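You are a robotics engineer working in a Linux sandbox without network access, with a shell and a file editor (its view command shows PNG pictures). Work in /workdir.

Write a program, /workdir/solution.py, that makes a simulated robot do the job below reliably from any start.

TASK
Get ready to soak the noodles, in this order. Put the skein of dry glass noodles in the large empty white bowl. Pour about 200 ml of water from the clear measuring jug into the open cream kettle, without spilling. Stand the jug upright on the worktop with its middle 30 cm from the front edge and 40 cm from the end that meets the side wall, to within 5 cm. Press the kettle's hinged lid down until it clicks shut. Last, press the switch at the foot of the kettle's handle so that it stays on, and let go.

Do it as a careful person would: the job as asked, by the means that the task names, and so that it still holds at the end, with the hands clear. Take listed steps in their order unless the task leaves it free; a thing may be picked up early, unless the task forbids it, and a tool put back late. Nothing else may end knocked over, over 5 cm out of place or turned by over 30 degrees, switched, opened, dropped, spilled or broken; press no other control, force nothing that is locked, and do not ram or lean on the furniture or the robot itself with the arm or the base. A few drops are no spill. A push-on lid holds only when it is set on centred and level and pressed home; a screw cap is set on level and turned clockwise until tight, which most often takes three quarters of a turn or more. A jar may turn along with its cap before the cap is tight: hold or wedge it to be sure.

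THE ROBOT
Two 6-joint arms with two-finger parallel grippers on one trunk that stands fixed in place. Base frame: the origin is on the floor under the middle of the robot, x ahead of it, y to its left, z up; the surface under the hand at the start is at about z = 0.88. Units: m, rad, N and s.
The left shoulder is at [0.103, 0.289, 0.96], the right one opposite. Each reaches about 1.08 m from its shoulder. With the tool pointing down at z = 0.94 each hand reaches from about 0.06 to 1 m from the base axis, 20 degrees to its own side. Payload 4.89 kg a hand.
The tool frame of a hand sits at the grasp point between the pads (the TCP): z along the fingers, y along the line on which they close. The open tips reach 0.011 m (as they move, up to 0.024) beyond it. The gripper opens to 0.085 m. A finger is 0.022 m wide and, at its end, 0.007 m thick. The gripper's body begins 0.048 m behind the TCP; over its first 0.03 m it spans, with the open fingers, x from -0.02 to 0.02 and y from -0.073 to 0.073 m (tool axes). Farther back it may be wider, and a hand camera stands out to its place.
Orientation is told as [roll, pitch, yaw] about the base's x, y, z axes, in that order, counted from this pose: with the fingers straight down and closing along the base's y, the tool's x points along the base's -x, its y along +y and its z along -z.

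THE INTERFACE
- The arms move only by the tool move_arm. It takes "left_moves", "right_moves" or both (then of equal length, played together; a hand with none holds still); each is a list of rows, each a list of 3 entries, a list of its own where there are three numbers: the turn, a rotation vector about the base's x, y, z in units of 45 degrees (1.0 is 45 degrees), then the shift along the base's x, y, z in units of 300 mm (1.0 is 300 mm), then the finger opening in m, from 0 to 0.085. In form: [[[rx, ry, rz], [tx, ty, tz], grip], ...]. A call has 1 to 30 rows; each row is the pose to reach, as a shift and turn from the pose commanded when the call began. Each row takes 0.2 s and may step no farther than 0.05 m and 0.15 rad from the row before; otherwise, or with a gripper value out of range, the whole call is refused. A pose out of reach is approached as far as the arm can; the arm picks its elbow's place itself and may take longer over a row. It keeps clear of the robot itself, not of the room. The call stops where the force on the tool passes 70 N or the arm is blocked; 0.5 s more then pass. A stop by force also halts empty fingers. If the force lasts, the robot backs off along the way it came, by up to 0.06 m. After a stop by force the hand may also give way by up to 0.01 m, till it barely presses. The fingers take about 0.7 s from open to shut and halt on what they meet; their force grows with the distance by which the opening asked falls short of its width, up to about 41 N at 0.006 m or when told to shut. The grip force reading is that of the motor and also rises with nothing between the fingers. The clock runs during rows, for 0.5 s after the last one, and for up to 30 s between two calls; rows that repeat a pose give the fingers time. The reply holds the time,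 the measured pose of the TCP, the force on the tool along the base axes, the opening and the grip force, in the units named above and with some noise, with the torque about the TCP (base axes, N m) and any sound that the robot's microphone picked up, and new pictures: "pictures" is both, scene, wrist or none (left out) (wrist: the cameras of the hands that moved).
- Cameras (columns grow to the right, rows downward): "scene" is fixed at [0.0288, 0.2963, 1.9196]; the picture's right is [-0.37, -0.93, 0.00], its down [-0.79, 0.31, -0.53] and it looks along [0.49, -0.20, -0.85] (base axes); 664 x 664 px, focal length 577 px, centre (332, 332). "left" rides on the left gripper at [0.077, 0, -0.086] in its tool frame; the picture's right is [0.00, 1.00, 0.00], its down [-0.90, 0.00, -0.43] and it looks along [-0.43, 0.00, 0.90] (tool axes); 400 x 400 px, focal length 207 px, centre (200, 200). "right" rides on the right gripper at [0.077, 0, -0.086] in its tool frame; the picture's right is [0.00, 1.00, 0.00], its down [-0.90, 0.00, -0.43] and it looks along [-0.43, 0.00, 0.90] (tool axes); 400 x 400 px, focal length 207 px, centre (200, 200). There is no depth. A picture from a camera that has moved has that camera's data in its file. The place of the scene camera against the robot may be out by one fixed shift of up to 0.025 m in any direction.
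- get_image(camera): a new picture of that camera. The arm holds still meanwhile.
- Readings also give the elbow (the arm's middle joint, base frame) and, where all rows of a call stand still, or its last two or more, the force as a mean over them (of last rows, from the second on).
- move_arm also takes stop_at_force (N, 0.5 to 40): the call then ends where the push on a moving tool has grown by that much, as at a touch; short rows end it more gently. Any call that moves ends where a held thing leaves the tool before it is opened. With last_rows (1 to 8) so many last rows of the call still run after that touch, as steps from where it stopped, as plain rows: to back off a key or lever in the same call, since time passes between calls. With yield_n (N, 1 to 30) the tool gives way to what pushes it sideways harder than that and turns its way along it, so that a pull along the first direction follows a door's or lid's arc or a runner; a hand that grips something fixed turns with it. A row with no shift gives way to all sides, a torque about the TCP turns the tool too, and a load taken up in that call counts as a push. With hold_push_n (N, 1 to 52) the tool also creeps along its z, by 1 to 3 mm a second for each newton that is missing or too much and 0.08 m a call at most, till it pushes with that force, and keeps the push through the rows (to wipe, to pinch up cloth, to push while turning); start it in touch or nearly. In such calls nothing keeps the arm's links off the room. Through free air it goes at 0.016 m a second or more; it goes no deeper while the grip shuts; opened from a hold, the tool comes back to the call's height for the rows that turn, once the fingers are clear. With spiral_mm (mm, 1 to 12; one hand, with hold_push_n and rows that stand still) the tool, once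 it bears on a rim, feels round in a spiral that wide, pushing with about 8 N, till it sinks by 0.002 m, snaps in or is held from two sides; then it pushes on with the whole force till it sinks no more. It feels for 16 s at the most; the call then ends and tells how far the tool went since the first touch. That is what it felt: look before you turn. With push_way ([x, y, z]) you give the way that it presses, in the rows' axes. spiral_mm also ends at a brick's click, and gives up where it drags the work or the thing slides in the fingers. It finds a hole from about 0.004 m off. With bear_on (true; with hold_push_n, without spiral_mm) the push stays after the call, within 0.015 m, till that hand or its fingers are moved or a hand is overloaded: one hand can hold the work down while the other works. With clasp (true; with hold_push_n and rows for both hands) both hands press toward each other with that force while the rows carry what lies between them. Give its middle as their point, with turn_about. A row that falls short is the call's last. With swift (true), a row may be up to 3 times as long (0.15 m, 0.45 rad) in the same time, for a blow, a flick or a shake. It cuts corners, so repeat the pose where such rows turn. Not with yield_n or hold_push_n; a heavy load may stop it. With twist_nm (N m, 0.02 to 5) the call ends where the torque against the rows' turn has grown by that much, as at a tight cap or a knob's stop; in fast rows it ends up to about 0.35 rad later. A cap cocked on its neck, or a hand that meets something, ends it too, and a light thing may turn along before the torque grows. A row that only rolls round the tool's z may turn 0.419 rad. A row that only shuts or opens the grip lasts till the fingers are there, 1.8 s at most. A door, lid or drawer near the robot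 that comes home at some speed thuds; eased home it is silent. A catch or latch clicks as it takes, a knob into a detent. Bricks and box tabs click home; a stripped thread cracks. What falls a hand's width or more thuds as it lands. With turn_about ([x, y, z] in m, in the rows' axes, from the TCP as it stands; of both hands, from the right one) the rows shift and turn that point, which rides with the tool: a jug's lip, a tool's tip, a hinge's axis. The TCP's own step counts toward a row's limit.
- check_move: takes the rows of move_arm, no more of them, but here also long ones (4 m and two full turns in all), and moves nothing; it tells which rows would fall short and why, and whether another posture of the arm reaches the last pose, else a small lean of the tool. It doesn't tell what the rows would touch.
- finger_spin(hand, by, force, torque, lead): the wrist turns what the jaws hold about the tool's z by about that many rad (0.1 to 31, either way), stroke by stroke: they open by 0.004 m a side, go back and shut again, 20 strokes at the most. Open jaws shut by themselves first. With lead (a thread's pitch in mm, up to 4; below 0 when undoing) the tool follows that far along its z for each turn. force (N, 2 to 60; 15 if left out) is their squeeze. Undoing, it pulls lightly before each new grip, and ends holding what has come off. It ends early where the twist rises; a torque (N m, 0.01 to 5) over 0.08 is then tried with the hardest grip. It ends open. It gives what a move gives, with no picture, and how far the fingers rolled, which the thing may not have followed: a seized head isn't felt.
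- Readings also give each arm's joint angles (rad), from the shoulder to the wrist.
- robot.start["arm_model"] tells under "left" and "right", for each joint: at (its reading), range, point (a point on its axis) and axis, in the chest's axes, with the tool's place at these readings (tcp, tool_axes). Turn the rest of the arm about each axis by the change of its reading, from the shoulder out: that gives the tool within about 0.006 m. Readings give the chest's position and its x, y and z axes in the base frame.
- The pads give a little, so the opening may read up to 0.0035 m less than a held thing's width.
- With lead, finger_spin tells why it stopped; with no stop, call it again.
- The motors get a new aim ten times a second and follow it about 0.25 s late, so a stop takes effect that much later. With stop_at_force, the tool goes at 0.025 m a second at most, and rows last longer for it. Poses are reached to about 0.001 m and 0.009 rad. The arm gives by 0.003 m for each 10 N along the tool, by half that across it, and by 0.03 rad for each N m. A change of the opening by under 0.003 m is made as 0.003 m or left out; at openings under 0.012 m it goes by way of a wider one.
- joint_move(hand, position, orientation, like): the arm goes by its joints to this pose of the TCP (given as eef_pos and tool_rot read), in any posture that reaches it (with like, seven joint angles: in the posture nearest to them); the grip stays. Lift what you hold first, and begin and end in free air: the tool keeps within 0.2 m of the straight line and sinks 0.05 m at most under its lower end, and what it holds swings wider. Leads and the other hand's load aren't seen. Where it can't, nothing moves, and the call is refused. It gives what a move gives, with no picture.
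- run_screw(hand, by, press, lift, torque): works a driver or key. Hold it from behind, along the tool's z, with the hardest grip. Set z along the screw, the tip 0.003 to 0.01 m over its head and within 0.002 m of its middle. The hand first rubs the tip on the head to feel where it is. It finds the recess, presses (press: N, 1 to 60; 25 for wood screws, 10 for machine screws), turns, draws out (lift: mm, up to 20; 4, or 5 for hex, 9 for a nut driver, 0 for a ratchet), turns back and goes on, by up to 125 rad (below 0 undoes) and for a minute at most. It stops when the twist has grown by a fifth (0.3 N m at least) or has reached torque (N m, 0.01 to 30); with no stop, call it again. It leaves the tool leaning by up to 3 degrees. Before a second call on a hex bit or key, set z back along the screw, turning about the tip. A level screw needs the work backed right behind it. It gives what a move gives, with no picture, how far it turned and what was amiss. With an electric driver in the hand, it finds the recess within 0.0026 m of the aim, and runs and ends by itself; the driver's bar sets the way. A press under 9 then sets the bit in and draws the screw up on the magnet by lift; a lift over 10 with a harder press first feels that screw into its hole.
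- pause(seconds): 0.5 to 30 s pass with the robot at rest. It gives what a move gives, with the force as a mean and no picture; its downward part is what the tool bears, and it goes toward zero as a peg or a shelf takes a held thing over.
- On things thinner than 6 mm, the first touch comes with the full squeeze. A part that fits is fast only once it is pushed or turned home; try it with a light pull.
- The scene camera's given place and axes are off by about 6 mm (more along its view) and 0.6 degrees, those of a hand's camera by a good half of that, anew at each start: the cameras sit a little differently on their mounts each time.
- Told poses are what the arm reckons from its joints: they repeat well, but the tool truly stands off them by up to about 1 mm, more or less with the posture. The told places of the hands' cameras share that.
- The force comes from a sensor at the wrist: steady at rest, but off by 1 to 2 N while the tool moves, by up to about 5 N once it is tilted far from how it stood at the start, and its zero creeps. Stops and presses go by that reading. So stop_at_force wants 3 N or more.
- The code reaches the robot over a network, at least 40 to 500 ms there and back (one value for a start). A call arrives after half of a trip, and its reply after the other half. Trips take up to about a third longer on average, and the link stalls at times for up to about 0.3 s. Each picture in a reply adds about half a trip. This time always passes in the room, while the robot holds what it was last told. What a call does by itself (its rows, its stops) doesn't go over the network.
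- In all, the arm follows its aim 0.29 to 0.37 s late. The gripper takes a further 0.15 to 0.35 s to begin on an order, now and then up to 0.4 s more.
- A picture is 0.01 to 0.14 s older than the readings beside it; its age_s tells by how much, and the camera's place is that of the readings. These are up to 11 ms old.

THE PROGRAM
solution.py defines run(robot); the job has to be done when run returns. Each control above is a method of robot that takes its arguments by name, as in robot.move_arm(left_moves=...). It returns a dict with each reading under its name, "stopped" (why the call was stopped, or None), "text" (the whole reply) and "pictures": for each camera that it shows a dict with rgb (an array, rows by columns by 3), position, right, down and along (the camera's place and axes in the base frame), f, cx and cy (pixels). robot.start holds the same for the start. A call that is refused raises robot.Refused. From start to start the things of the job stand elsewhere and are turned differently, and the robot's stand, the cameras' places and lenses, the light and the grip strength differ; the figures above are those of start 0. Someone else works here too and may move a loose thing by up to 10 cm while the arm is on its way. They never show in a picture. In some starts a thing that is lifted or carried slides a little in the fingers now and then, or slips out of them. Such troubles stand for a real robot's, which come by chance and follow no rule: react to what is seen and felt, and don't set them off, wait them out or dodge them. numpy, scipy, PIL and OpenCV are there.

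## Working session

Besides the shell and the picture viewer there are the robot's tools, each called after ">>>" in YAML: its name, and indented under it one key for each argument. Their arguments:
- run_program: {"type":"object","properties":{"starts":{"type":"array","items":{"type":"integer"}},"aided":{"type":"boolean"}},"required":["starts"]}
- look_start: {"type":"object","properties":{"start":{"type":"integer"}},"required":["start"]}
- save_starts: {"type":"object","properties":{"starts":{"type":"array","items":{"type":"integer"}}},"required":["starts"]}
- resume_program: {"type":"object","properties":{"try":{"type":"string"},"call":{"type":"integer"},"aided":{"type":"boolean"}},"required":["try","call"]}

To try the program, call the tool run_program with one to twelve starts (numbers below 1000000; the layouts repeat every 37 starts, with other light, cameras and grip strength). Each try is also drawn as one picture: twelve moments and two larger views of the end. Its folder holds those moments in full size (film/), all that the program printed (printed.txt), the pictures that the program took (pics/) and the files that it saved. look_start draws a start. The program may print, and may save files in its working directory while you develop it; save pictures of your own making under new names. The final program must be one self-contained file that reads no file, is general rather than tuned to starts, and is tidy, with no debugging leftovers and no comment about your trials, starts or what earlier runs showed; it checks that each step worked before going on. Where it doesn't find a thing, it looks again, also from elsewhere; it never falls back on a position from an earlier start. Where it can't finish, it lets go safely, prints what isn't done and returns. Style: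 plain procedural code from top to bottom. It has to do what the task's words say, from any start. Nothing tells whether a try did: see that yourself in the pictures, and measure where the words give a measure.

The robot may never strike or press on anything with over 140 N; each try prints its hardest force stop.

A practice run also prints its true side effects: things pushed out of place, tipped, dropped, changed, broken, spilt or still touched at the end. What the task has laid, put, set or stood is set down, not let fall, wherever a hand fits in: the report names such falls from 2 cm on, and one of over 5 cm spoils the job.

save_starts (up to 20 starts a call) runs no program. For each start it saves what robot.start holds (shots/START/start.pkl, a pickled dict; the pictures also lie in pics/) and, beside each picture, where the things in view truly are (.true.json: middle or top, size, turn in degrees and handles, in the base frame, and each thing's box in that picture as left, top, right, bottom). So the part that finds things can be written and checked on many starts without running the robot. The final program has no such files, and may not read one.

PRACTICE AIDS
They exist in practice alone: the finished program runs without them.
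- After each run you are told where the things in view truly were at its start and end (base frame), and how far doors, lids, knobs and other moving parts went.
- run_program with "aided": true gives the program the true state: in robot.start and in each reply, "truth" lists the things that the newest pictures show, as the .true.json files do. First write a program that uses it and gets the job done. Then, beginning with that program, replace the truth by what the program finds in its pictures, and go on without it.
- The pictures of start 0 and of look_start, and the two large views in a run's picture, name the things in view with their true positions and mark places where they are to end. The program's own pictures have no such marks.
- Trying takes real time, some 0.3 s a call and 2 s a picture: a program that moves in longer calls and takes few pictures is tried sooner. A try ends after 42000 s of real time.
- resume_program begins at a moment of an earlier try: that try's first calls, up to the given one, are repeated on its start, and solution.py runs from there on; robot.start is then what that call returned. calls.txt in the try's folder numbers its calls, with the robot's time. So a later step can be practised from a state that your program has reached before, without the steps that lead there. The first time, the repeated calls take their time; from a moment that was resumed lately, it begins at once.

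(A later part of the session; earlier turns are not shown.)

```bash
cd /workdir; ls runs/010_start3; cat runs/010_start3/printed.txt | cut -c1-260 | head -150
```

```text
calls.txt
film
film.png
pics
printed.txt
solution.py
v01_start.pkl
v01_start.png
v02_start.pkl
v02_start.png
v03_survey.pkl
v03_survey.png
v04_survey.pkl
v04_survey.png
v05_scene.pkl
v05_scene.png
v06_skeinhigh.pkl
v06_skeinhigh.png
v07_skeinlow.pkl
v07_skeinlow.png
v08_skeindown.pkl
v08_skeindown.png
v09_skeinheld.pkl
v09_skeinheld.png
v10_bowlhigh.pkl
v10_bowlhigh.png
v11_bowllow.pkl
v11_bowllow.png
v12_inbowl.pkl
v12_inbowl.png
v13_kettle.pkl
v13_kettle.png
v14_kettle.pkl
v14_kettle.png
v15_jugtop.pkl
v15_jugtop.png
v16_jughandle.pkl
v16_jughandle.png
v17_jugturned.pkl
v17_jugturned.png
v18_levelbefore.pkl
v18_levelbefore.png
v19_levelbeforelow.pkl
v19_levelbeforelow.png
v20_jugside.pkl
v20_jugside.png
v21_juggripped.pkl
v21_juggripped.png
v22_juglifted.pkl
v22_juglifted.png
v23_carry.pkl
v23_carry.png
v24_ready.pkl
v24_ready.png
v25_readyscene.pkl
v25_readyscene.png
v26_pourscene.pkl
v26_pourscene.png
v27_poured.pkl
v27_poured.png
v28_jugback.pkl
v28_jugback.png
v29_released.pkl
v29_released.png
v30_levelafter.pkl
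v30_levelafter.png
v31_levelafterlow.pkl
v31_levelafterlow.png
v32_jugtop.pkl
v32_jugtop.png
 pic v01_start {'skein o': ([0.45, 0.248, 0.895], -50.0, 0), 'soaking': ([0.461, -0.206, 0.922], -86.0, 0), 'measuri': ([0.602, 0.067, 0.952], 153.0, 0)}
 pic v02_start {'skein o': ([0.45, 0.248, 0.895], -50.0, 0), 'soaking': ([0.461, -0.206, 0.922], -86.0, 0), 'measuri': ([0.602, 0.067, 0.952], 153.0, 0)}
  t=4.1 r [0.2799, -0.6204, 1.3001] [0.0, -0.002, -0.004] F [0.1, 0.1, -0.3] T [-0.01, 0.02, 0.01] w 0.0851 0.0 
  t=5.6 l [0.4702, 0.2998, 1.2698] [0.002, 0.002, 0.0] F [-0.5, 0.7, -0.4] T [-0.12, -0.07, 0.01] w 0.0851 0.1 
 pic v03_survey {'skein o': ([0.45, 0.248, 0.895], -50.0, 0), 'soaking': ([0.461, -0.206, 0.922], -86.0, 0), 'measuri': ([0.602, 0.067, 0.952], 153.0, 0)}
  t=8.4 l [0.4697, -0.0003, 1.2699] [0.002, 0.0, 0.002] F [-0.7, 0.8, -0.3] T [-0.1, -0.09, -0.01] w 0.0851 0.0 
 pic v04_survey {'skein o': ([0.45, 0.248, 0.895], -50.0, 0), 'soaking': ([0.461, -0.206, 0.922], -86.0, 0), 'measuri': ([0.602, 0.067, 0.952], 153.0, 0)}
 pic v05_scene {'skein o': ([0.45, 0.248, 0.895], -50.0, 0), 'soaking': ([0.461, -0.206, 0.922], -86.0, 0), 'measuri': ([0.602, 0.067, 0.952], 153.0, 0)}
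pick left {'left': 0.7434224909161681, 'right': 0.7735140593421685} 0.08829792676382824 [ 0.  0. -1.]
  t=11.1 l [0.4503, 0.249, 1.0942] [-0.005, 0.0, -0.878] F [-0.6, -0.3, -0.2] T [0.04, -0.1, 0.01] w 0.0851 0.1 
 pic v06_skeinhigh {'skein o': ([0.45, 0.248, 0.895], -50.0, 0), 'soaking': ([0.461, -0.206, 0.922], -86.0, 0), 'measuri': ([0.602, 0.067, 0.952], 153.0, 0)}
  t=12.7 l [0.45, 0.2477, 0.9841] [0.0, -0.002, -0.867] F [-0.5, 0.6, 0.2] T [-0.07, -0.07, 0.01] w 0.0851 0.0 
 pic v07_skeinlow {'skein o': ([0.45, 0.248, 0.895], -50.0, 0), 'soaking': ([0.461, -0.206, 0.922], -86.0, 0), 'measuri': ([0.602, 0.067, 0.952], 153.0, 0)}
  t=13.9 l [0.4494, 0.2475, 0.9494] [0.0, -0.002, -0.876] F [-0.2, 0.3, 0.1] T [-0.02, -0.02, 0.02] w 0.0764 0.1 
  t=16.4 l [0.4499, 0.2484, 0.9035] [0.0, -0.002, -0.876] F [-0.3, 0.6, 0.1] T [-0.08, -0.03, 0.02] w 0.0764 0.0 
 pic v08_skeindown {'skein o': ([0.45, 0.248, 0.895], -50.0, 0), 'soaking': ([0.461, -0.206, 0.922], -86.0, 0), 'measuri': ([0.602, 0.067, 0.952], 153.0, 0)}
  t=18.9 l [0.4499, 0.2484, 0.9039] [0.002, -0.001, -0.867] F [-0.5, 0.3, 0.3] T [-0.03, -0.05, 0.02] w 0.0536 7.8 
  t=20.2 l [0.4506, 0.2485, 0.9541] [0.0, 0.0, -0.876] F [-0.9, -0.2, -1.1] T [0.01, -0.13, -0.02] w 0.0536 7.5 
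 pic v09_skeinheld {'skein o': ([0.45, 0.248, 0.944], -55.0, 0), 'soaking': ([0.461, -0.206, 0.922], -86.0, 0), 'measuri': ([0.602, 0.067, 0.952], 153.0, 0)}
  t=22.4 l [0.45, 0.2475, 1.0937] [-0.004, 0.003, -0.875] F [-0.1, 0.4, -1.1] T [-0.06, -0.01, 0.0] w 0.0536 7.6 
drop 0.015502820326732527 [ 0.  0. -1.]
  t=26.9 l [0.4606, -0.2065, 1.0793] [0.005, 0.0, -0.874] F [-0.6, 0.5, -0.4] T [-0.07, -0.06, 0.02] w 0.0536 8.3 
 pic v10_bowlhigh {'skein o': ([0.461, -0.207, 1.069], -55.0, 0), 'soaking': ([0.461, -0.206, 0.922], -86.0, 0), 'measuri': ([0.602, 0.067, 0.952], 153.0, 0)}
  t=28.7 l [0.4613, -0.2058, 0.9959] [0.0, -0.004, -0.867] F [-0.1, 0.8, -0.6] T [-0.12, 0.0, 0.02] w 0.0536 7.2 
 pic v11_bowllow {'skein o': ([0.461, -0.206, 0.986], -55.0, 0), 'soaking': ([0.461, -0.206, 0.922], -86.0, 0), 'measuri': ([0.602, 0.067, 0.952], 153.0, 0)}
  t=32.2 l [0.4612, -0.2058, 0.9354] [0.0, -0.002, -0.876] F [-0.4, 0.7, -0.1] T [-0.11, -0.05, 0.02] w 0.0536 7.6 !! ['stopped in row 3 (left hand): the force on the tool changed by as much as was asked; the commanded pose now li']
  t=33.9 l [0.4611, -0.2058, 0.9355] [0.0, -0.002, -0.876] F [-0.4, 0.6, 0.4] T [-0.1, -0.06, 0.02] w 0.068 0.1 
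  t=35.6 l [0.4611, -0.2058, 1.08] [0.0, -0.002, -0.876] F [0.0, 0.5, -1.1] T [-0.06, -0.01, 0.0] w 0.068 0.0 
 pic v12_inbowl {'skein o': ([0.461, -0.206, 0.926], -55.0, 0), 'soaking': ([0.461, -0.206, 0.922], -86.0, 0), 'measuri': ([0.602, 0.067, 0.952], 153.0, 0)}
  t=37.0 l [0.461, -0.2058, 1.1602] [0.0, -0.002, -0.876] F [0.1, 0.1, -0.2] T [-0.02, 0.02, -0.01] w 0.068 0.1 
  t=41.3 l [0.8476, 0.2849, 1.1441] [-0.004, -0.518, 0.358] F [-0.9, -1.5, -1.9] T [0.23, -0.25, 0.05] w 0.0847 0.1 
 pic v13_kettle {'skein o': ([0.461, -0.206, 0.926], -55.0, 0), 'soaking': ([0.461, -0.206, 0.922], -86.0, 0), 'measuri': ([0.602, 0.067, 0.952], 153.0, 0)}
  t=43.1 l [0.8668, 0.3586, 1.2297] [-0.003, -0.386, -0.08] F [-0.4, -1.9, -2.1] T [0.26, -0.17, 0.07] w 0.0847 0.0 
 pic v14_kettle {'skein o': ([0.461, -0.206, 0.926], -55.0, 0), 'soaking': ([0.461, -0.206, 0.922], -86.0, 0), 'measuri': ([0.602, 0.067, 0.952], 153.0, 0)}
  t=45.7 l [0.6001, 0.2495, 1.1997] [0.005, 0.0, 0.004] F [0.1, 0.4, -0.9] T [-0.06, 0.03, 0.02] w 0.0847 0.1 
  t=48.5 l [0.6454, 0.0614, 1.1698] [0.0, 0.003, -0.005] F [-0.2, 0.8, -0.5] T [-0.11, -0.02, 0.0] w 0.0847 0.0 
 pic v15_jugtop {'skein o': ([0.461, -0.206, 0.926], -55.0, 0), 'soaking': ([0.461, -0.206, 0.922], -86.0, 0), 'measuri': ([0.602, 0.067, 0.952], 153.0, 0)}
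spot [0.61 0.1 ]
turn (np.float64(123.0), 180, -63.0)
  t=50.2 l [0.5326, 0.1023, 1.1052] [-0.001, -0.003, -0.471] F [-0.4, -0.2, -0.1] T [0.03, -0.05, 0.01] w 0.06 0.0 
 pic v16_jughandle {'skein o': ([0.461, -0.206, 0.926], -55.0, 0), 'soaking': ([0.461, -0.206, 0.922], -86.0, 0), 'measuri': ([0.602, 0.067, 0.952], 153.0, 0)}
  t=52.3 l [0.5327, 0.1011, 1.0502] [-0.001, -0.001, -0.471] F [0.1, 0.4, -0.1] T [-0.04, 0.02, 0.01] w 0.06 0.1 
  t=55.2 l [0.5331, 0.1025, 0.9952] [-0.001, -0.001, -0.471] F [0.0, 0.3, 0.0] T [-0.05, 0.01, 0.02] w 0.06 0.1 
  t=57.3 l [0.533, 0.1026, 0.9952] [0.0, -0.001, -0.471] F [-1.5, -0.5, 0.0] T [0.02, -0.14, -0.07] w 0.022 33.0 
  t=62.4 l [0.6103, 0.1918, 0.9955] [0.0, 0.0, -1.565] F [-0.1, 1.8, 0.9] T [-0.15, -0.04, 0.05] w 0.022 32.6 
  t=64.3 l [0.6104, 0.1915, 0.9946] [0.0, 0.0, -1.565] F [-0.3, 0.3, -0.3] T [-0.05, -0.04, 0.01] w 0.0604 0.1 
  t=65.8 l [0.6104, 0.1915, 1.1049] [0.0, 0.0, -1.565] F [-0.8, 0.6, -0.5] T [-0.09, -0.11, -0.01] w 0.0604 0.0 
 pic v17_jugturned {'skein o': ([0.461, -0.206, 0.926], -55.0, 0), 'soaking': ([0.461, -0.206, 0.922], -86.0, 0), 'measuri': ([0.611, 0.114, 0.952], 91.0, 0)}
  t=69.8 l [0.5495, 0.1183, 1.0404] [0.005, -0.487, 0.008] F [0.1, -1.9, -2.5] T [0.25, -0.15, 0.09] w 0.0851 0.1 
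 pic v18_levelbefore {'skein o': ([0.461, -0.206, 0.926], -55.0, 0), 'soaking': ([0.461, -0.206, 0.922], -86.0, 0), 'measuri': ([0.611, 0.114, 0.952], 91.0, 0)}
  t=71.4 l [0.511, 0.1184, 0.9841] [-0.002, -0.868, 0.017] F [0.1, -4.1, -2.6] T [0.39, -0.28, 0.38] w 0.0851 0.1 
 pic v19_levelbeforelow {'skein o': ([0.461, -0.206, 0.926], -55.0, 0), 'soaking': ([0.461, -0.206, 0.922], -86.0, 0), 'measuri': ([0.611, 0.114, 0.952], 91.0, 0)}
  t=72.8 l [0.5391, 0.2041, 1.015] [0.0, -1.046, 0.019] F [0.1, -4.7, -3.5] T [0.33, -0.44, 0.49] w 0.0315 0.1 
  t=73.7 l [0.5574, 0.1966, 0.9958] [-0.002, -1.053, 0.023] F [-0.6, -4.2, -3.1] T [0.29, -0.43, 0.45] w 0.0315 0.0 
   weigh [3.44, 3.18, 3.41, 3.33, 3.55, 2.68, 3.05, 2.94] 3.198
 pic v20_jugside {'skein o': ([0.461, -0.206, 0.926], -55.0, 0), 'soaking': ([0.461, -0.206, 0.922], -86.0, 0), 'measuri': ([0.611, 0.114, 0.952], 91.0, 0)}
  t=97.7 l [0.5995, 0.1974, 0.971] [0.002, -1.044, 0.019] F [-1.3, -3.8, -3.5] T [0.3, -0.49, 0.44] w 0.0315 0.1 
  t=99.3 l [0.6003, 0.1934, 0.97] [-0.002, -1.049, 0.016] F [0.0, -3.9, -3.6] T [0.27, -0.45, 0.41] w 0.0224 0.1 
  t=101.6 l [0.6001, 0.1932, 0.9705] [-0.035, -1.05, 0.044] F [-0.5, -4.9, -1.3] T [-0.27, -0.48, 0.42] w 0.0099 32.6 
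 pic v21_juggripped {'skein o': ([0.461, -0.206, 0.926], -55.0, 0), 'soaking': ([0.461, -0.206, 0.922], -86.0, 0), 'measuri': ([0.612, 0.113, 0.953], 91.0, 0)}
  t=103.8 l [0.6004, 0.1933, 0.9994] [0.047, -1.044, -0.026] F [-0.3, -4.8, -8.2] T [0.74, -0.43, 0.5] w 0.0099 33.1 
   weigh [7.94, 7.31, 7.35, 8.03, 7.39, 7.11, 7.52, 7.42] 7.509
 pic v22_juglifted {'skein o': ([0.461, -0.206, 0.926], -55.0, 0), 'soaking': ([0.461, -0.206, 0.922], -86.0, 0), 'measuri': ([0.611, 0.115, 0.964], 91.0, 4)}
WATER 292.4750254841997
tilts 46.28281090723752 58.28281090723752 72.83046636085628
  t=129.9 l [0.6005, 0.1935, 1.1793] [0.033, -1.047, -0.014] F [-0.4, -4.6, -8.0] T [0.72, -0.43, 0.47] w 0.0099 33.0 
  t=135.6 l [0.7321, 0.377, 1.2013] [0.003, -1.049, 0.29] F [0.0, -4.1, -7.4] T [0.76, -0.23, 0.44] w 0.0099 32.5 
 pic v23_carry {'skein o': ([0.461, -0.206, 0.926], -55.0, 0), 'soaking': ([0.461, -0.206, 0.922], -86.0, 0), 'measuri': ([0.764, 0.304, 1.166], 107.0, 3)}
  t=142.4 l [0.7565, 0.4623, 1.2418] [1.124, -0.645, -0.595] F [-0.1, -2.5, -5.6] T [0.3, -0.06, 0.21] w 0.0099 33.3 
  t=148.7 l [0.9565, 0.5032, 1.2411] [1.124, -0.642, -0.6] F [0.0, -2.7, -5.6] T [0.31, -0.04, 0.24] w 0.0099 33.0 
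   weigh [5.65, 5.21, 5.47, 5.49, 5.3, 5.15, 5.26, 4.81] 5.292
 pic v24_ready {'skein o': ([0.461, -0.206, 0.926], -55.0, 0), 'soaking': ([0.461, -0.206, 0.922], -86.0, 0), 'measuri': ([0.975, 0.478, 1.159], 107.0, 49)}
 pic v25_readyscene {'skein o': ([0.461, -0.206, 0.926], -55.0, 0), 'soaking': ([0.461, -0.206, 0.922], -86.0, 0), 'measuri': ([0.975, 0.478, 1.159], 107.0, 49)}
  t=176.8 l [0.9637, 0.4789, 1.2546] [1.294, -0.449, -0.686] F [0.4, -1.9, -5.2] T [0.16, -0.04, 0.2] w 0.0095 33.0 
  t=183.1 l [0.9718, 0.4514, 1.2674] [1.417, -0.257, -0.728] F [0.6, -1.6, -3.0] T [0.0, 0.01, 0.2] w 0.0095 32.9 
 pic v26_pourscene {'skein o': ([0.461, -0.206, 0.926], -55.0, 0), 'soaking': ([0.461, -0.206, 0.922], -86.0, 0), 'measuri': ([0.975, 0.463, 1.18], 110.0, 75)}
  t=192.9 l [0.9564, 0.503, 1.241] [1.122, -0.642, -0.601] F [-0.1, -2.4, -3.2] T [0.28, -0.07, 0.22] w 0.0095 33.3 
   weigh [3.5, 3.24, 3.15, 3.28, 3.53, 3.43, 3.36, 3.39] 3.36
 pic v27_poured {'skein o': ([0.461, -0.206, 0.926], -55.0, 0), 'soaking': ([0.461, -0.206, 0.922], -86.0, 0), 'measuri': ([0.972, 0.476, 1.159], 108.0, 49)}
  t=219.3 l [0.7564, 0.4633, 1.2411] [1.124, -0.641, -0.602] F [0.9, -2.2, -3.3] T [0.25, -0.01, 0.28] w 0.0095 32.9 
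  t=226.0 l [0.7324, 0.3768, 1.2016] [0.009, -1.046, 0.293] F [-0.1, -3.5, -4.7] T [0.52, -0.2, 0.36] w 0.0095 32.5 
  t=226.9 l [0.7324, 0.3771, 1.2011] [-0.002, -1.049, 0.295] F [0.1, -3.8, -5.0] T [0.55, -0.21, 0.39] w 0.0095 32.8 
  t=229.8 l [0.6404, 0.2867, 1.1804] [-0.005, -1.042, 0.007] F [0.0, -4.3, -5.5] T [0.5, -0.38, 0.45] w 0.0095 32.9 
  t=233.5 l [0.6411, 0.2856, 1.0003] [0.004, -1.051, 0.002] F [0.0, -4.8, -5.8] T [0.52, -0.41, 0.53] w 0.0095 32.6 
   weigh [5.63, 5.76, 5.37, 5.4, 5.64, 5.37, 5.33, 5.69] 5.524
 pic v28_jugback {'skein o': ([0.461, -0.206, 0.926], -55.0, 0), 'soaking': ([0.461, -0.206, 0.922], -86.0, 0), 'measuri': ([0.649, 0.207, 0.964], 92.0, 7)}
  t=256.1 l [0.6406, 0.2863, 0.9941] [0.0, -1.051, 0.002] F [-0.7, -4.6, -4.4] T [0.38, -0.43, 0.45] w 0.0095 32.9 !! ['stopped in row 1 (left hand): the force on the tool changed by as much as was asked; the commanded pose now li']
  t=257.8 l [0.6404, 0.2865, 0.9945] [-0.002, -1.051, 0.003] F [-0.7, -4.6, -3.5] T [0.35, -0.45, 0.54] w 0.022 0.0 
  t=259.4 l [0.6409, 0.2895, 0.9943] [0.0, -1.051, 0.002] F [0.0, -4.9, -4.7] T [0.36, -0.49, 0.52] w 0.03 0.2 
  t=261.1 l [0.5975, 0.2932, 1.0195] [0.0, -1.051, 0.002] F [-0.1, -4.9, -4.8] T [0.36, -0.47, 0.51] w 0.03 0.1 
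   weigh [3.55, 3.12, 3.47, 3.68, 3.5, 3.4, 3.42, 3.6] 3.468
RESULT water 292 last 72.8 poured tilted 197 upright 230 rest 63
  t=283.4 l [0.5542, 0.3032, 1.0442] [-0.002, -1.051, 0.003] F [-0.2, -5.2, -3.7] T [0.39, -0.48, 0.58] w 0.03 0.1 
 pic v29_released {'skein o': ([0.461, -0.206, 0.926], -55.0, 0), 'soaking': ([0.461, -0.206, 0.922], -86.0, 0), 'measuri': ([0.626, 0.235, 0.952], 98.0, 0)}
  t=285.4 l [0.5641, 0.2318, 1.0406] [0.002, -0.489, 0.138] F [-0.4, -2.0, -2.3] T [0.28, -0.21, 0.1] w 0.0851 0.0 
 pic v30_levelafter {'skein o': ([0.461, -0.206, 0.926], -55.0, 0), 'soaking': ([0.461, -0.206, 0.922], -86.0, 0), 'measuri': ([0.626, 0.235, 0.952], 98.0, 0)}
  t=287.0 l [0.5265, 0.2266, 0.9838] [-0.005, -0.869, 0.14] F [-0.2, -3.7, -3.0] T [0.4, -0.34, 0.36] w 0.0851 0.1 
 pic v31_levelafterlow {'skein o': ([0.461, -0.206, 0.926], -55.0, 0), 'soaking': ([0.461, -0.206, 0.922], -86.0, 0), 'measuri': ([0.626, 0.235, 0.952], 98.0, 0)}
  t=289.0 l [0.5262, 0.2266, 1.1598] [-0.004, -0.868, 0.138] F [-0.7, -3.8, -3.5] T [0.42, -0.43, 0.34] w 0.0851 0.0 
  t=291.5 l [0.6581, 0.2208, 1.1703] [0.005, -0.004, -0.001] F [-0.6, -0.3, 0.1] T [0.04, -0.1, 0.01] w 0.0851 0.1 
 pic v32_jugtop {'skein o': ([0.461, -0.206, 0.926], -55.0, 0), 'soaking': ([0.461, -0.206, 0.922], -86.0, 0), 'measuri': ([0.626, 0.235, 0.952], 98.0, 0)}
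  t=294.1 l [0.9031, 0.2034, 1.2174] [-0.004, -0.869, 0.355] F [-0.4, -3.4, -2.2] T [0.38, -0.27, 0.28] w 0.0 26.5 
  t=295.9 l [1.0235, 0.2487, 1.2167] [0.002, -0.878, 0.345] F [-0.2, -2.7, -2.4] T [0.35, -0.27, 0.23] w 0.0 26.1 !! ['left hand out of reach, approached as far as the arm can: row 4 (row 4: joint 3 at its end (1 is at the should']
  t=296.8 l [1.024, 0.2486, 1.2162] [0.0, -0.88, 0.346] F [0.0, -3.3, -1.9] T [0.37, -0.2, 0.31] w 0.0 26.3 !! ['left hand out of reach, approached as far as the arm can: row 1 (row 1: joint 3 at its end (1 is at the should']
Not done: the left hand can't get to [1.034 0.251 1.218]
```

```bash
cd /workdir && cat dev/t11.py dev/t13.py dev/t16.py dev/show.py; cat dev/tab.py; python dev/tab.py 2>/dev/null | head -60
```

```text
from lib import *
g=load('a_head','b_see','c_find'); globals().update({k:v for k,v in g.items() if not k.startswith('__')})
what=sys.argv[1:]
def rep(n,r,t,mod=360):
    F=FITS.get(n); ms=[round(f[1],2) for f in F]; 
    other=[round(f[1],2) for f in F if apart(f[0],t)>0.03]
    if r is None: return '%s NONE %s'%(n,ms)
    e=(r['place']-t[:2])*1000; dy=(r['yaw']-t[2]+mod/2)%mod-mod/2
    return '%s%s %5.1f %5.1f y%5.1f m %.2f/%.2f'%('!!' if np.hypot(*e)>8 or (n!='bowl' and abs(dy)>8) else '  ',n,e[0],e[1],dy if n!='bowl' else 0,ms[0],max(other+[0]))+(' lv %.1f'%(r['level']*1000) if 'level' in r else '')
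for s in STARTS:
    st,tr=start(s); t0=time.time()
    V=[study(st['pictures'][h],MO[s,h]) for h in('left','right')]
    k=true(tr,'kettle'); c=np.array([k[0]-.6652,k[1]+.253,0])
    room={'corner':{'place':c[:2],'yaw':0}}
    out=[]
    if 'corner' in what: out.append(rep('corner',find_corner(V),c))
    for n in('bowl','skein','jug','kettle'):
        if n in what: out.append(rep(n,g['find_'+n](V,room),true(tr,n),180 if n=='skein' else 360))
    print('%2d'%s,' |'.join(out),'%.1fs'%(time.time()-t0))
from lib import *
import re
g=load('a_head','b_see','c_find'); globals().update({k:v for k,v in g.items() if not k.startswith('__')})
exec('def rep'+open('/workdir/dev/t11.py').read().split('def rep')[1].split('for s in STARTS')[0])
TAGS={'skein':('survey','skeinhigh','skeinlow','inbowl'),'bowl':('bowlhigh','bowllow','inbowl'),'jug':('jugtop','jughandle','jugturned','levelbefore','levelbeforelow','levelafter','levelafterlow','released'),'kettle':('kettle','carry')}
for n in sys.argv[2:]:
  for f in sorted(glob.glob(sys.argv[1]+'/v*.png')):
    tag=re.search(r'v\d+_(\w+)\.png',f).group(1)
    if tag not in TAGS[n]: continue
    v,tr,d=recview(g,f)
    s=int(re.search(r'start(\d+)',f).group(1))
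    k=true(start(s%37)[1],'kettle'); room={'corner':{'place':np.array([k[0]-.6652,k[1]+.253]),'yaw':0}}
    try: t=true(tr,n)
    except KeyError: continue
    kw={}
    if n=='skein' and tag=='inbowl': kw['height']=0.031
    if n=='jug' and 'after' in tag or tag=='released': kw['level']=0.012
    t0=time.time()
    r=g['find_'+n]([v],room,t[:2]+[.04,-.05],**kw)
    print(f[5:].ljust(42),rep(n,r,t,180 if n=='skein' else 360),'%.1fs'%(time.time()-t0))
from lib import *
import re
g=load('a_head','b_see','c_find'); globals().update({k:v for k,v in g.items() if not k.startswith('__')})
for f in sorted(glob.glob(sys.argv[1]+'/v*.png'))+['runs/004_start4/j%d.pkl'%i for i in (3,4)]:
    if 'pkl' in f or re.search('level|jugside|released',f):
        v,tr,d=recview(g,f); t=true(tr,'jug'); t0=time.time()
        r=find_level(v,{'place':t[:2]+[.002,-.003],'yaw':t[2]}); (sp,m),a,b=FITS['level']
        print(f[5:].ljust(40),((sp[:2]-t[:2])*1000).round(1),'lv %.1f ml %.0f m %.2f glass %.2f water %.2f'%(sp[3]*1000,millilitres(sp[3]),m,a[0],b[0]),'%.1fs'%(time.time()-t0))
    if 'inbowl' in f:
        v,tr,d=recview(g,f); bowl_holds_skein(v,{'place':true(tr,'bowl')[:2]}); print(f,FITS['inbowl'])
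    if 'switcho' in f:
        v,tr,d=recview(g,f); k=true(tr,'kettle'); lamp_is_lit(v,at(k,SWITCH_HEIGHT)+SWITCH_RADIUS*along(k[2]+SWITCH_BEARING)); print(f,FITS['lamp'])
o=[]
for s in STARTS:
    st,tr=start(s); bowl_holds_skein(study(st['pictures']['right'],MO[s,'right']),{'place':true(tr,'bowl')[:2]}); o.append(FITS['inbowl'])
print(np.round(o,2).T)
import sys,pickle,numpy as np,cv2,glob
from PIL import Image
def grid(ims,cols,out,size=None):
    if size: ims=[cv2.resize(i,(size,int(size*i.shape[0]/i.shape[1])),interpolation=cv2.INTER_CUBIC if size>i.shape[1] else cv2.INTER_AREA) for i in ims]
    while len(ims)%cols: ims.append(np.zeros_like(ims[0]))
    Image.fromarray(np.vstack([np.hstack(ims[i:i+cols]) for i in range(0,len(ims),cols)])).save(out)
if __name__=='__main__':
    cols=int(sys.argv[1]); size=int(sys.argv[2])
    ims=[pickle.load(open(f,'rb'))['pic']['rgb'] if f.endswith('pkl') else np.array(Image.open(f).convert('RGB')) for f in sys.argv[3:]]
    grid(ims,cols,'dev/v.png',size)
import json,glob,os,pickle,numpy as np
ss=sorted(int(s) for s in os.listdir('shots'))
T={}
for s in ss:
    t={}
    for c in ['scene','left','right']:
        for x in json.load(open(f'shots/{s}/pics/000_{c}.true.json'))['things']:
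            t.setdefault(x['name'],x)
    T[s]=t
names=set(n for t in T.values() for n in t)
print(names)
for n in sorted(names):
    print(n)
    for s in ss:
        x=T[s].get(n)
        if x: print('  ',s,{k:v for k,v in x.items() if k not in('name','box','moves','tilt')})
{'skein of dry glass noodles', 'kettle switch', 'worktop left of the sink', 'kettle', 'soaking bowl', 'measuring jug', 'kitchen scale tare button', 'kettle lid'}
kettle
   0 {'centre': [0.925, 0.367, 0.994], 'size': [0.219, 0.156, 0.196], 'yaw': -70.0, 'foot_top_z': [0.896, 1.092], 'handles': [[0.957, 0.279, 1.009]]}
   1 {'centre': [0.925, 0.317, 0.994], 'size': [0.219, 0.156, 0.196], 'yaw': -70.0, 'foot_top_z': [0.896, 1.092], 'handles': [[0.957, 0.229, 1.009]]}
   2 {'centre': [0.975, 0.317, 0.994], 'size': [0.219, 0.156, 0.196], 'yaw': -70.0, 'foot_top_z': [0.896, 1.092], 'handles': [[1.007, 0.229, 1.009]]}
   3 {'centre': [1.025, 0.317, 0.994], 'size': [0.219, 0.156, 0.196], 'yaw': -70.0, 'foot_top_z': [0.896, 1.092], 'handles': [[1.057, 0.229, 1.009]]}
   4 {'centre': [0.925, 0.317, 0.994], 'size': [0.219, 0.156, 0.196], 'yaw': -70.0, 'foot_top_z': [0.896, 1.092], 'handles': [[0.957, 0.229, 1.009]]}
   5 {'centre': [1.025, 0.317, 0.994], 'size': [0.219, 0.156, 0.196], 'yaw': -70.0, 'foot_top_z': [0.896, 1.092], 'handles': [[1.057, 0.229, 1.009]]}
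   6 {'centre': [0.925, 0.317, 0.994], 'size': [0.219, 0.156, 0.196], 'yaw': -70.0, 'foot_top_z': [0.896, 1.092], 'handles': [[0.957, 0.229, 1.009]]}
   7 {'centre': [0.975, 0.317, 0.994], 'size': [0.219, 0.156, 0.196], 'yaw': -70.0, 'foot_top_z': [0.896, 1.092], 'handles': [[1.007, 0.229, 1.009]]}
   8 {'centre': [0.925, 0.317, 0.994], 'size': [0.219, 0.156, 0.196], 'yaw': -70.0, 'foot_top_z': [0.896, 1.092], 'handles': [[0.957, 0.229, 1.009]]}
   9 {'centre': [0.925, 0.317, 0.994], 'size': [0.219, 0.156, 0.196], 'yaw': -70.0, 'foot_top_z': [0.896, 1.092], 'handles': [[0.957, 0.229, 1.009]]}
   10 {'centre': [0.975, 0.317, 0.994], 'size': [0.219, 0.156, 0.196], 'yaw': -70.0, 'foot_top_z': [0.896, 1.092], 'handles': [[1.007, 0.229, 1.009]]}
   11 {'centre': [0.925, 0.317, 0.994], 'size': [0.219, 0.156, 0.196], 'yaw': -70.0, 'foot_top_z': [0.896, 1.092], 'handles': [[0.957, 0.229, 1.009]]}
   12 {'centre': [0.975, 0.317, 0.994], 'size': [0.219, 0.156, 0.196], 'yaw': -70.0, 'foot_top_z': [0.896, 1.092], 'handles': [[1.007, 0.229, 1.009]]}
   14 {'centre': [1.025, 0.317, 0.994], 'size': [0.219, 0.156, 0.196], 'yaw': -70.0, 'foot_top_z': [0.896, 1.092], 'handles': [[1.057, 0.229, 1.009]]}
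   15 {'centre': [0.925, 0.317, 0.994], 'size': [0.219, 0.156, 0.196], 'yaw': -70.0, 'foot_top_z': [0.896, 1.092], 'handles': [[0.957, 0.229, 1.009]]}
   16 {'centre': [0.925, 0.317, 0.994], 'size': [0.219, 0.156, 0.196], 'yaw': -70.0, 'foot_top_z': [0.896, 1.092], 'handles': [[0.957, 0.229, 1.009]]}
   17 {'centre': [0.925, 0.317, 0.994], 'size': [0.219, 0.156, 0.196], 'yaw': -70.0, 'foot_top_z': [0.896, 1.092], 'handles': [[0.957, 0.229, 1.009]]}
   18 {'centre': [1.025, 0.317, 0.994], 'size': [0.219, 0.156, 0.196], 'yaw': -70.0, 'foot_top_z': [0.896, 1.092], 'handles': [[1.057, 0.229, 1.009]]}
   19 {'centre': [0.925, 0.317, 0.994], 'size': [0.219, 0.156, 0.196], 'yaw': -70.0, 'foot_top_z': [0.896, 1.092], 'handles': [[0.957, 0.229, 1.009]]}
   21 {'centre': [0.925, 0.367, 0.994], 'size': [0.219, 0.156, 0.196], 'yaw': -70.0, 'foot_top_z': [0.896, 1.092], 'handles': [[0.957, 0.279, 1.009]]}
   22 {'centre': [0.975, 0.367, 0.994], 'size': [0.219, 0.156, 0.196], 'yaw': -70.0, 'foot_top_z': [0.896, 1.092], 'handles': [[1.007, 0.279, 1.009]]}
   23 {'centre': [0.925, 0.367, 0.994], 'size': [0.219, 0.156, 0.196], 'yaw': -70.0, 'foot_top_z': [0.896, 1.092], 'handles': [[0.957, 0.279, 1.009]]}
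   24 {'centre': [0.925, 0.317, 0.994], 'size': [0.219, 0.156, 0.196], 'yaw': -70.0, 'foot_top_z': [0.896, 1.092], 'handles': [[0.957, 0.229, 1.009]]}
   25 {'centre': [0.925, 0.367, 0.994], 'size': [0.219, 0.156, 0.196], 'yaw': -70.0, 'foot_top_z': [0.896, 1.092], 'handles': [[0.957, 0.279, 1.009]]}
   26 {'centre': [0.975, 0.317, 0.994], 'size': [0.219, 0.156, 0.196], 'yaw': -70.0, 'foot_top_z': [0.896, 1.092], 'handles': [[1.007, 0.229, 1.009]]}
   27 {'centre': [0.975, 0.317, 0.994], 'size': [0.219, 0.156, 0.196], 'yaw': -70.0, 'foot_top_z': [0.896, 1.092], 'handles': [[1.007, 0.229, 1.009]]}
   28 {'centre': [1.025, 0.317, 0.994], 'size': [0.219, 0.156, 0.196], 'yaw': -70.0, 'foot_top_z': [0.896, 1.092], 'handles': [[1.057, 0.229, 1.009]]}
   29 {'centre': [0.925, 0.367, 0.994], 'size': [0.219, 0.156, 0.196], 'yaw': -70.0, 'foot_top_z': [0.896, 1.092], 'handles': [[0.957, 0.279, 1.009]]}
   30 {'centre': [0.975, 0.317, 0.994], 'size': [0.219, 0.156, 0.196], 'yaw': -70.0, 'foot_top_z': [0.896, 1.092], 'handles': [[1.007, 0.229, 1.009]]}
   31 {'centre': [0.925, 0.367, 0.994], 'size': [0.219, 0.156, 0.196], 'yaw': -70.0, 'foot_top_z': [0.896, 1.092], 'handles': [[0.957, 0.279, 1.009]]}
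   32 {'centre': [0.975, 0.367, 0.994], 'size': [0.219, 0.156, 0.196], 'yaw': -70.0, 'foot_top_z': [0.896, 1.092], 'handles': [[1.007, 0.279, 1.009]]}
   33 {'centre': [0.925, 0.317, 0.994], 'size': [0.219, 0.156, 0.196], 'yaw': -70.0, 'foot_top_z': [0.896, 1.092], 'handles': [[0.957, 0.229, 1.009]]}
   34 {'centre': [0.925, 0.317, 0.994], 'size': [0.219, 0.156, 0.196], 'yaw': -70.0, 'foot_top_z': [0.896, 1.092], 'handles': [[0.957, 0.229, 1.009]]}
   35 {'centre': [0.925, 0.317, 0.994], 'size': [0.219, 0.156, 0.196], 'yaw': -70.0, 'foot_top_z': [0.896, 1.092], 'handles': [[0.957, 0.229, 1.009]]}
   36 {'centre': [0.975, 0.317, 0.994], 'size': [0.219, 0.156, 0.196], 'yaw': -70.0, 'foot_top_z': [0.896, 1.092], 'handles': [[1.007, 0.229, 1.009]]}
kettle lid
   0 {'centre': [0.933, 0.347, 1.152], 'handles': [[0.939, 0.327, 1.172]], 'axis': [0.94, 0.34, 0.0], 'pivot': [0.935, 0.339, 1.095], 'now': 82.0, 'shut_open': [0.0, 82.0]}
   1 {'centre': [0.933, 0.297, 1.152], 'handles': [[0.939, 0.277, 1.172]], 'axis': [0.94, 0.34, 0.0], 'pivot': [0.935, 0.289, 1.095], 'now': 82.0, 'shut_open': [0.0, 82.0]}
   2 {'centre': [0.983, 0.297, 1.152], 'handles': [[0.989, 0.277, 1.172]], 'axis': [0.94, 0.34, 0.0], 'pivot': [0.985, 0.289, 1.095], 'now': 82.0, 'shut_open': [0.0, 82.0]}
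   3 {'centre': [1.033, 0.297, 1.152], 'handles': [[1.039, 0.277, 1.172]], 'axis': [0.94, 0.34, 0.0], 'pivot': [1.035, 0.289, 1.095], 'now': 82.0, 'shut_open': [0.0, 82.0]}
   4 {'centre': [0.933, 0.297, 1.152], 'handles': [[0.939, 0.277, 1.172]], 'axis': [0.94, 0.34, 0.0], 'pivot': [0.935, 0.289, 1.095], 'now': 82.0, 'shut_open': [0.0, 82.0]}
   5 {'centre': [1.033, 0.297, 1.152], 'handles': [[1.039, 0.277, 1.172]], 'axis': [0.94, 0.34, 0.0], 'pivot': [1.035, 0.289, 1.095], 'now': 82.0, 'shut_open': [0.0, 82.0]}
   6 {'centre': [0.933, 0.297, 1.152], 'handles': [[0.939, 0.277, 1.172]], 'axis': [0.94, 0.34, 0.0], 'pivot': [0.935, 0.289, 1.095], 'now': 82.0, 'shut_open': [0.0, 82.0]}
   7 {'centre': [0.983, 0.297, 1.152], 'handles': [[0.989, 0.277, 1.172]], 'axis': [0.94, 0.34, 0.0], 'pivot': [0.985, 0.289, 1.095], 'now': 82.0, 'shut_open': [0.0, 82.0]}
   8 {'centre': [0.933, 0.297, 1.152], 'handles': [[0.939, 0.277, 1.172]], 'axis': [0.94, 0.34, 0.0], 'pivot': [0.935, 0.289, 1.095], 'now': 82.0, 'shut_open': [0.0, 82.0]}
   9 {'centre': [0.933, 0.297, 1.152], 'handles': [[0.939, 0.277, 1.172]], 'axis': [0.94, 0.34, 0.0], 'pivot': [0.935, 0.289, 1.095], 'now': 82.0, 'shut_open': [0.0, 82.0]}
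   10 {'centre': [0.983, 0.297, 1.152], 'handles': [[0.989, 0.277, 1.172]], 'axis': [0.94, 0.34, 0.0], 'pivot': [0.985, 0.289, 1.095], 'now': 82.0, 'shut_open': [0.0, 82.0]}
   11 {'centre': [0.933, 0.297, 1.152], 'handles': [[0.939, 0.277, 1.172]], 'axis': [0.94, 0.34, 0.0], 'pivot': [0.935, 0.289, 1.095], 'now': 82.0, 'shut_open': [0.0, 82.0]}
   12 {'centre': [0.983, 0.297, 1.152], 'handles': [[0.989, 0.277, 1.172]], 'axis': [0.94, 0.34, 0.0], 'pivot': [0.985, 0.289, 1.095], 'now': 82.0, 'shut_open': [0.0, 82.0]}
   14 {'centre': [1.033, 0.297, 1.152], 'handles': [[1.039, 0.277, 1.172]], 'axis': [0.94, 0.34, 0.0], 'pivot': [1.035, 0.289, 1.095], 'now': 82.0, 'shut_open': [0.0, 82.0]}
   15 {'centre': [0.933, 0.297, 1.152], 'handles': [[0.939, 0.277, 1.172]], 'axis': [0.94, 0.34, 0.0], 'pivot': [0.935, 0.289, 1.095], 'now': 82.0, 'shut_open': [0.0, 82.0]}
   16 {'centre': [0.933, 0.297, 1.152], 'handles': [[0.939, 0.277, 1.172]], 'axis': [0.94, 0.34, 0.0], 'pivot': [0.935, 0.289, 1.095], 'now': 82.0, 'shut_open': [0.0, 82.0]}
   17 {'centre': [0.933, 0.297, 1.152], 'handles': [[0.939, 0.277, 1.172]], 'axis': [0.94, 0.34, 0.0], 'pivot': [0.935, 0.289, 1.095], 'now': 82.0, 'shut_open': [0.0, 82.0]}
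   18 {'centre': [1.033, 0.297, 1.152], 'handles': [[1.039, 0.277, 1.172]], 'axis': [0.94, 0.34, 0.0], 'pivot': [1.035, 0.289, 1.095], 'now': 82.0, 'shut_open': [0.0, 82.0]}
   19 {'centre': [0.933, 0.297, 1.152], 'handles': [[0.939, 0.277, 1.172]], 'axis': [0.94, 0.34, 0.0], 'pivot': [0.935, 0.289, 1.095], 'now': 82.0, 'shut_open': [0.0, 82.0]}
   21 {'centre': [0.933, 0.347, 1.152], 'handles': [[0.939, 0.327, 1.172]], 'axis': [0.94, 0.34, 0.0], 'pivot': [0.935, 0.339, 1.095], 'now': 82.0, 'shut_open': [0.0, 82.0]}
   22 {'centre': [0.983, 0.347, 1.152], 'handles': [[0.989, 0.327, 1.172]], 'axis': [0.94, 0.34, 0.0], 'pivot': [0.985, 0.339, 1.095], 'now': 82.0, 'shut_open': [0.0, 82.0]}
   23 {'centre': [0.933, 0.347, 1.152], 'handles': [[0.939, 0.327, 1.172]], 'axis': [0.94, 0.34, 0.0], 'pivot': [0.935, 0.339, 1.095], 'now': 82.0, 'shut_open': [0.0, 82.0]}
```

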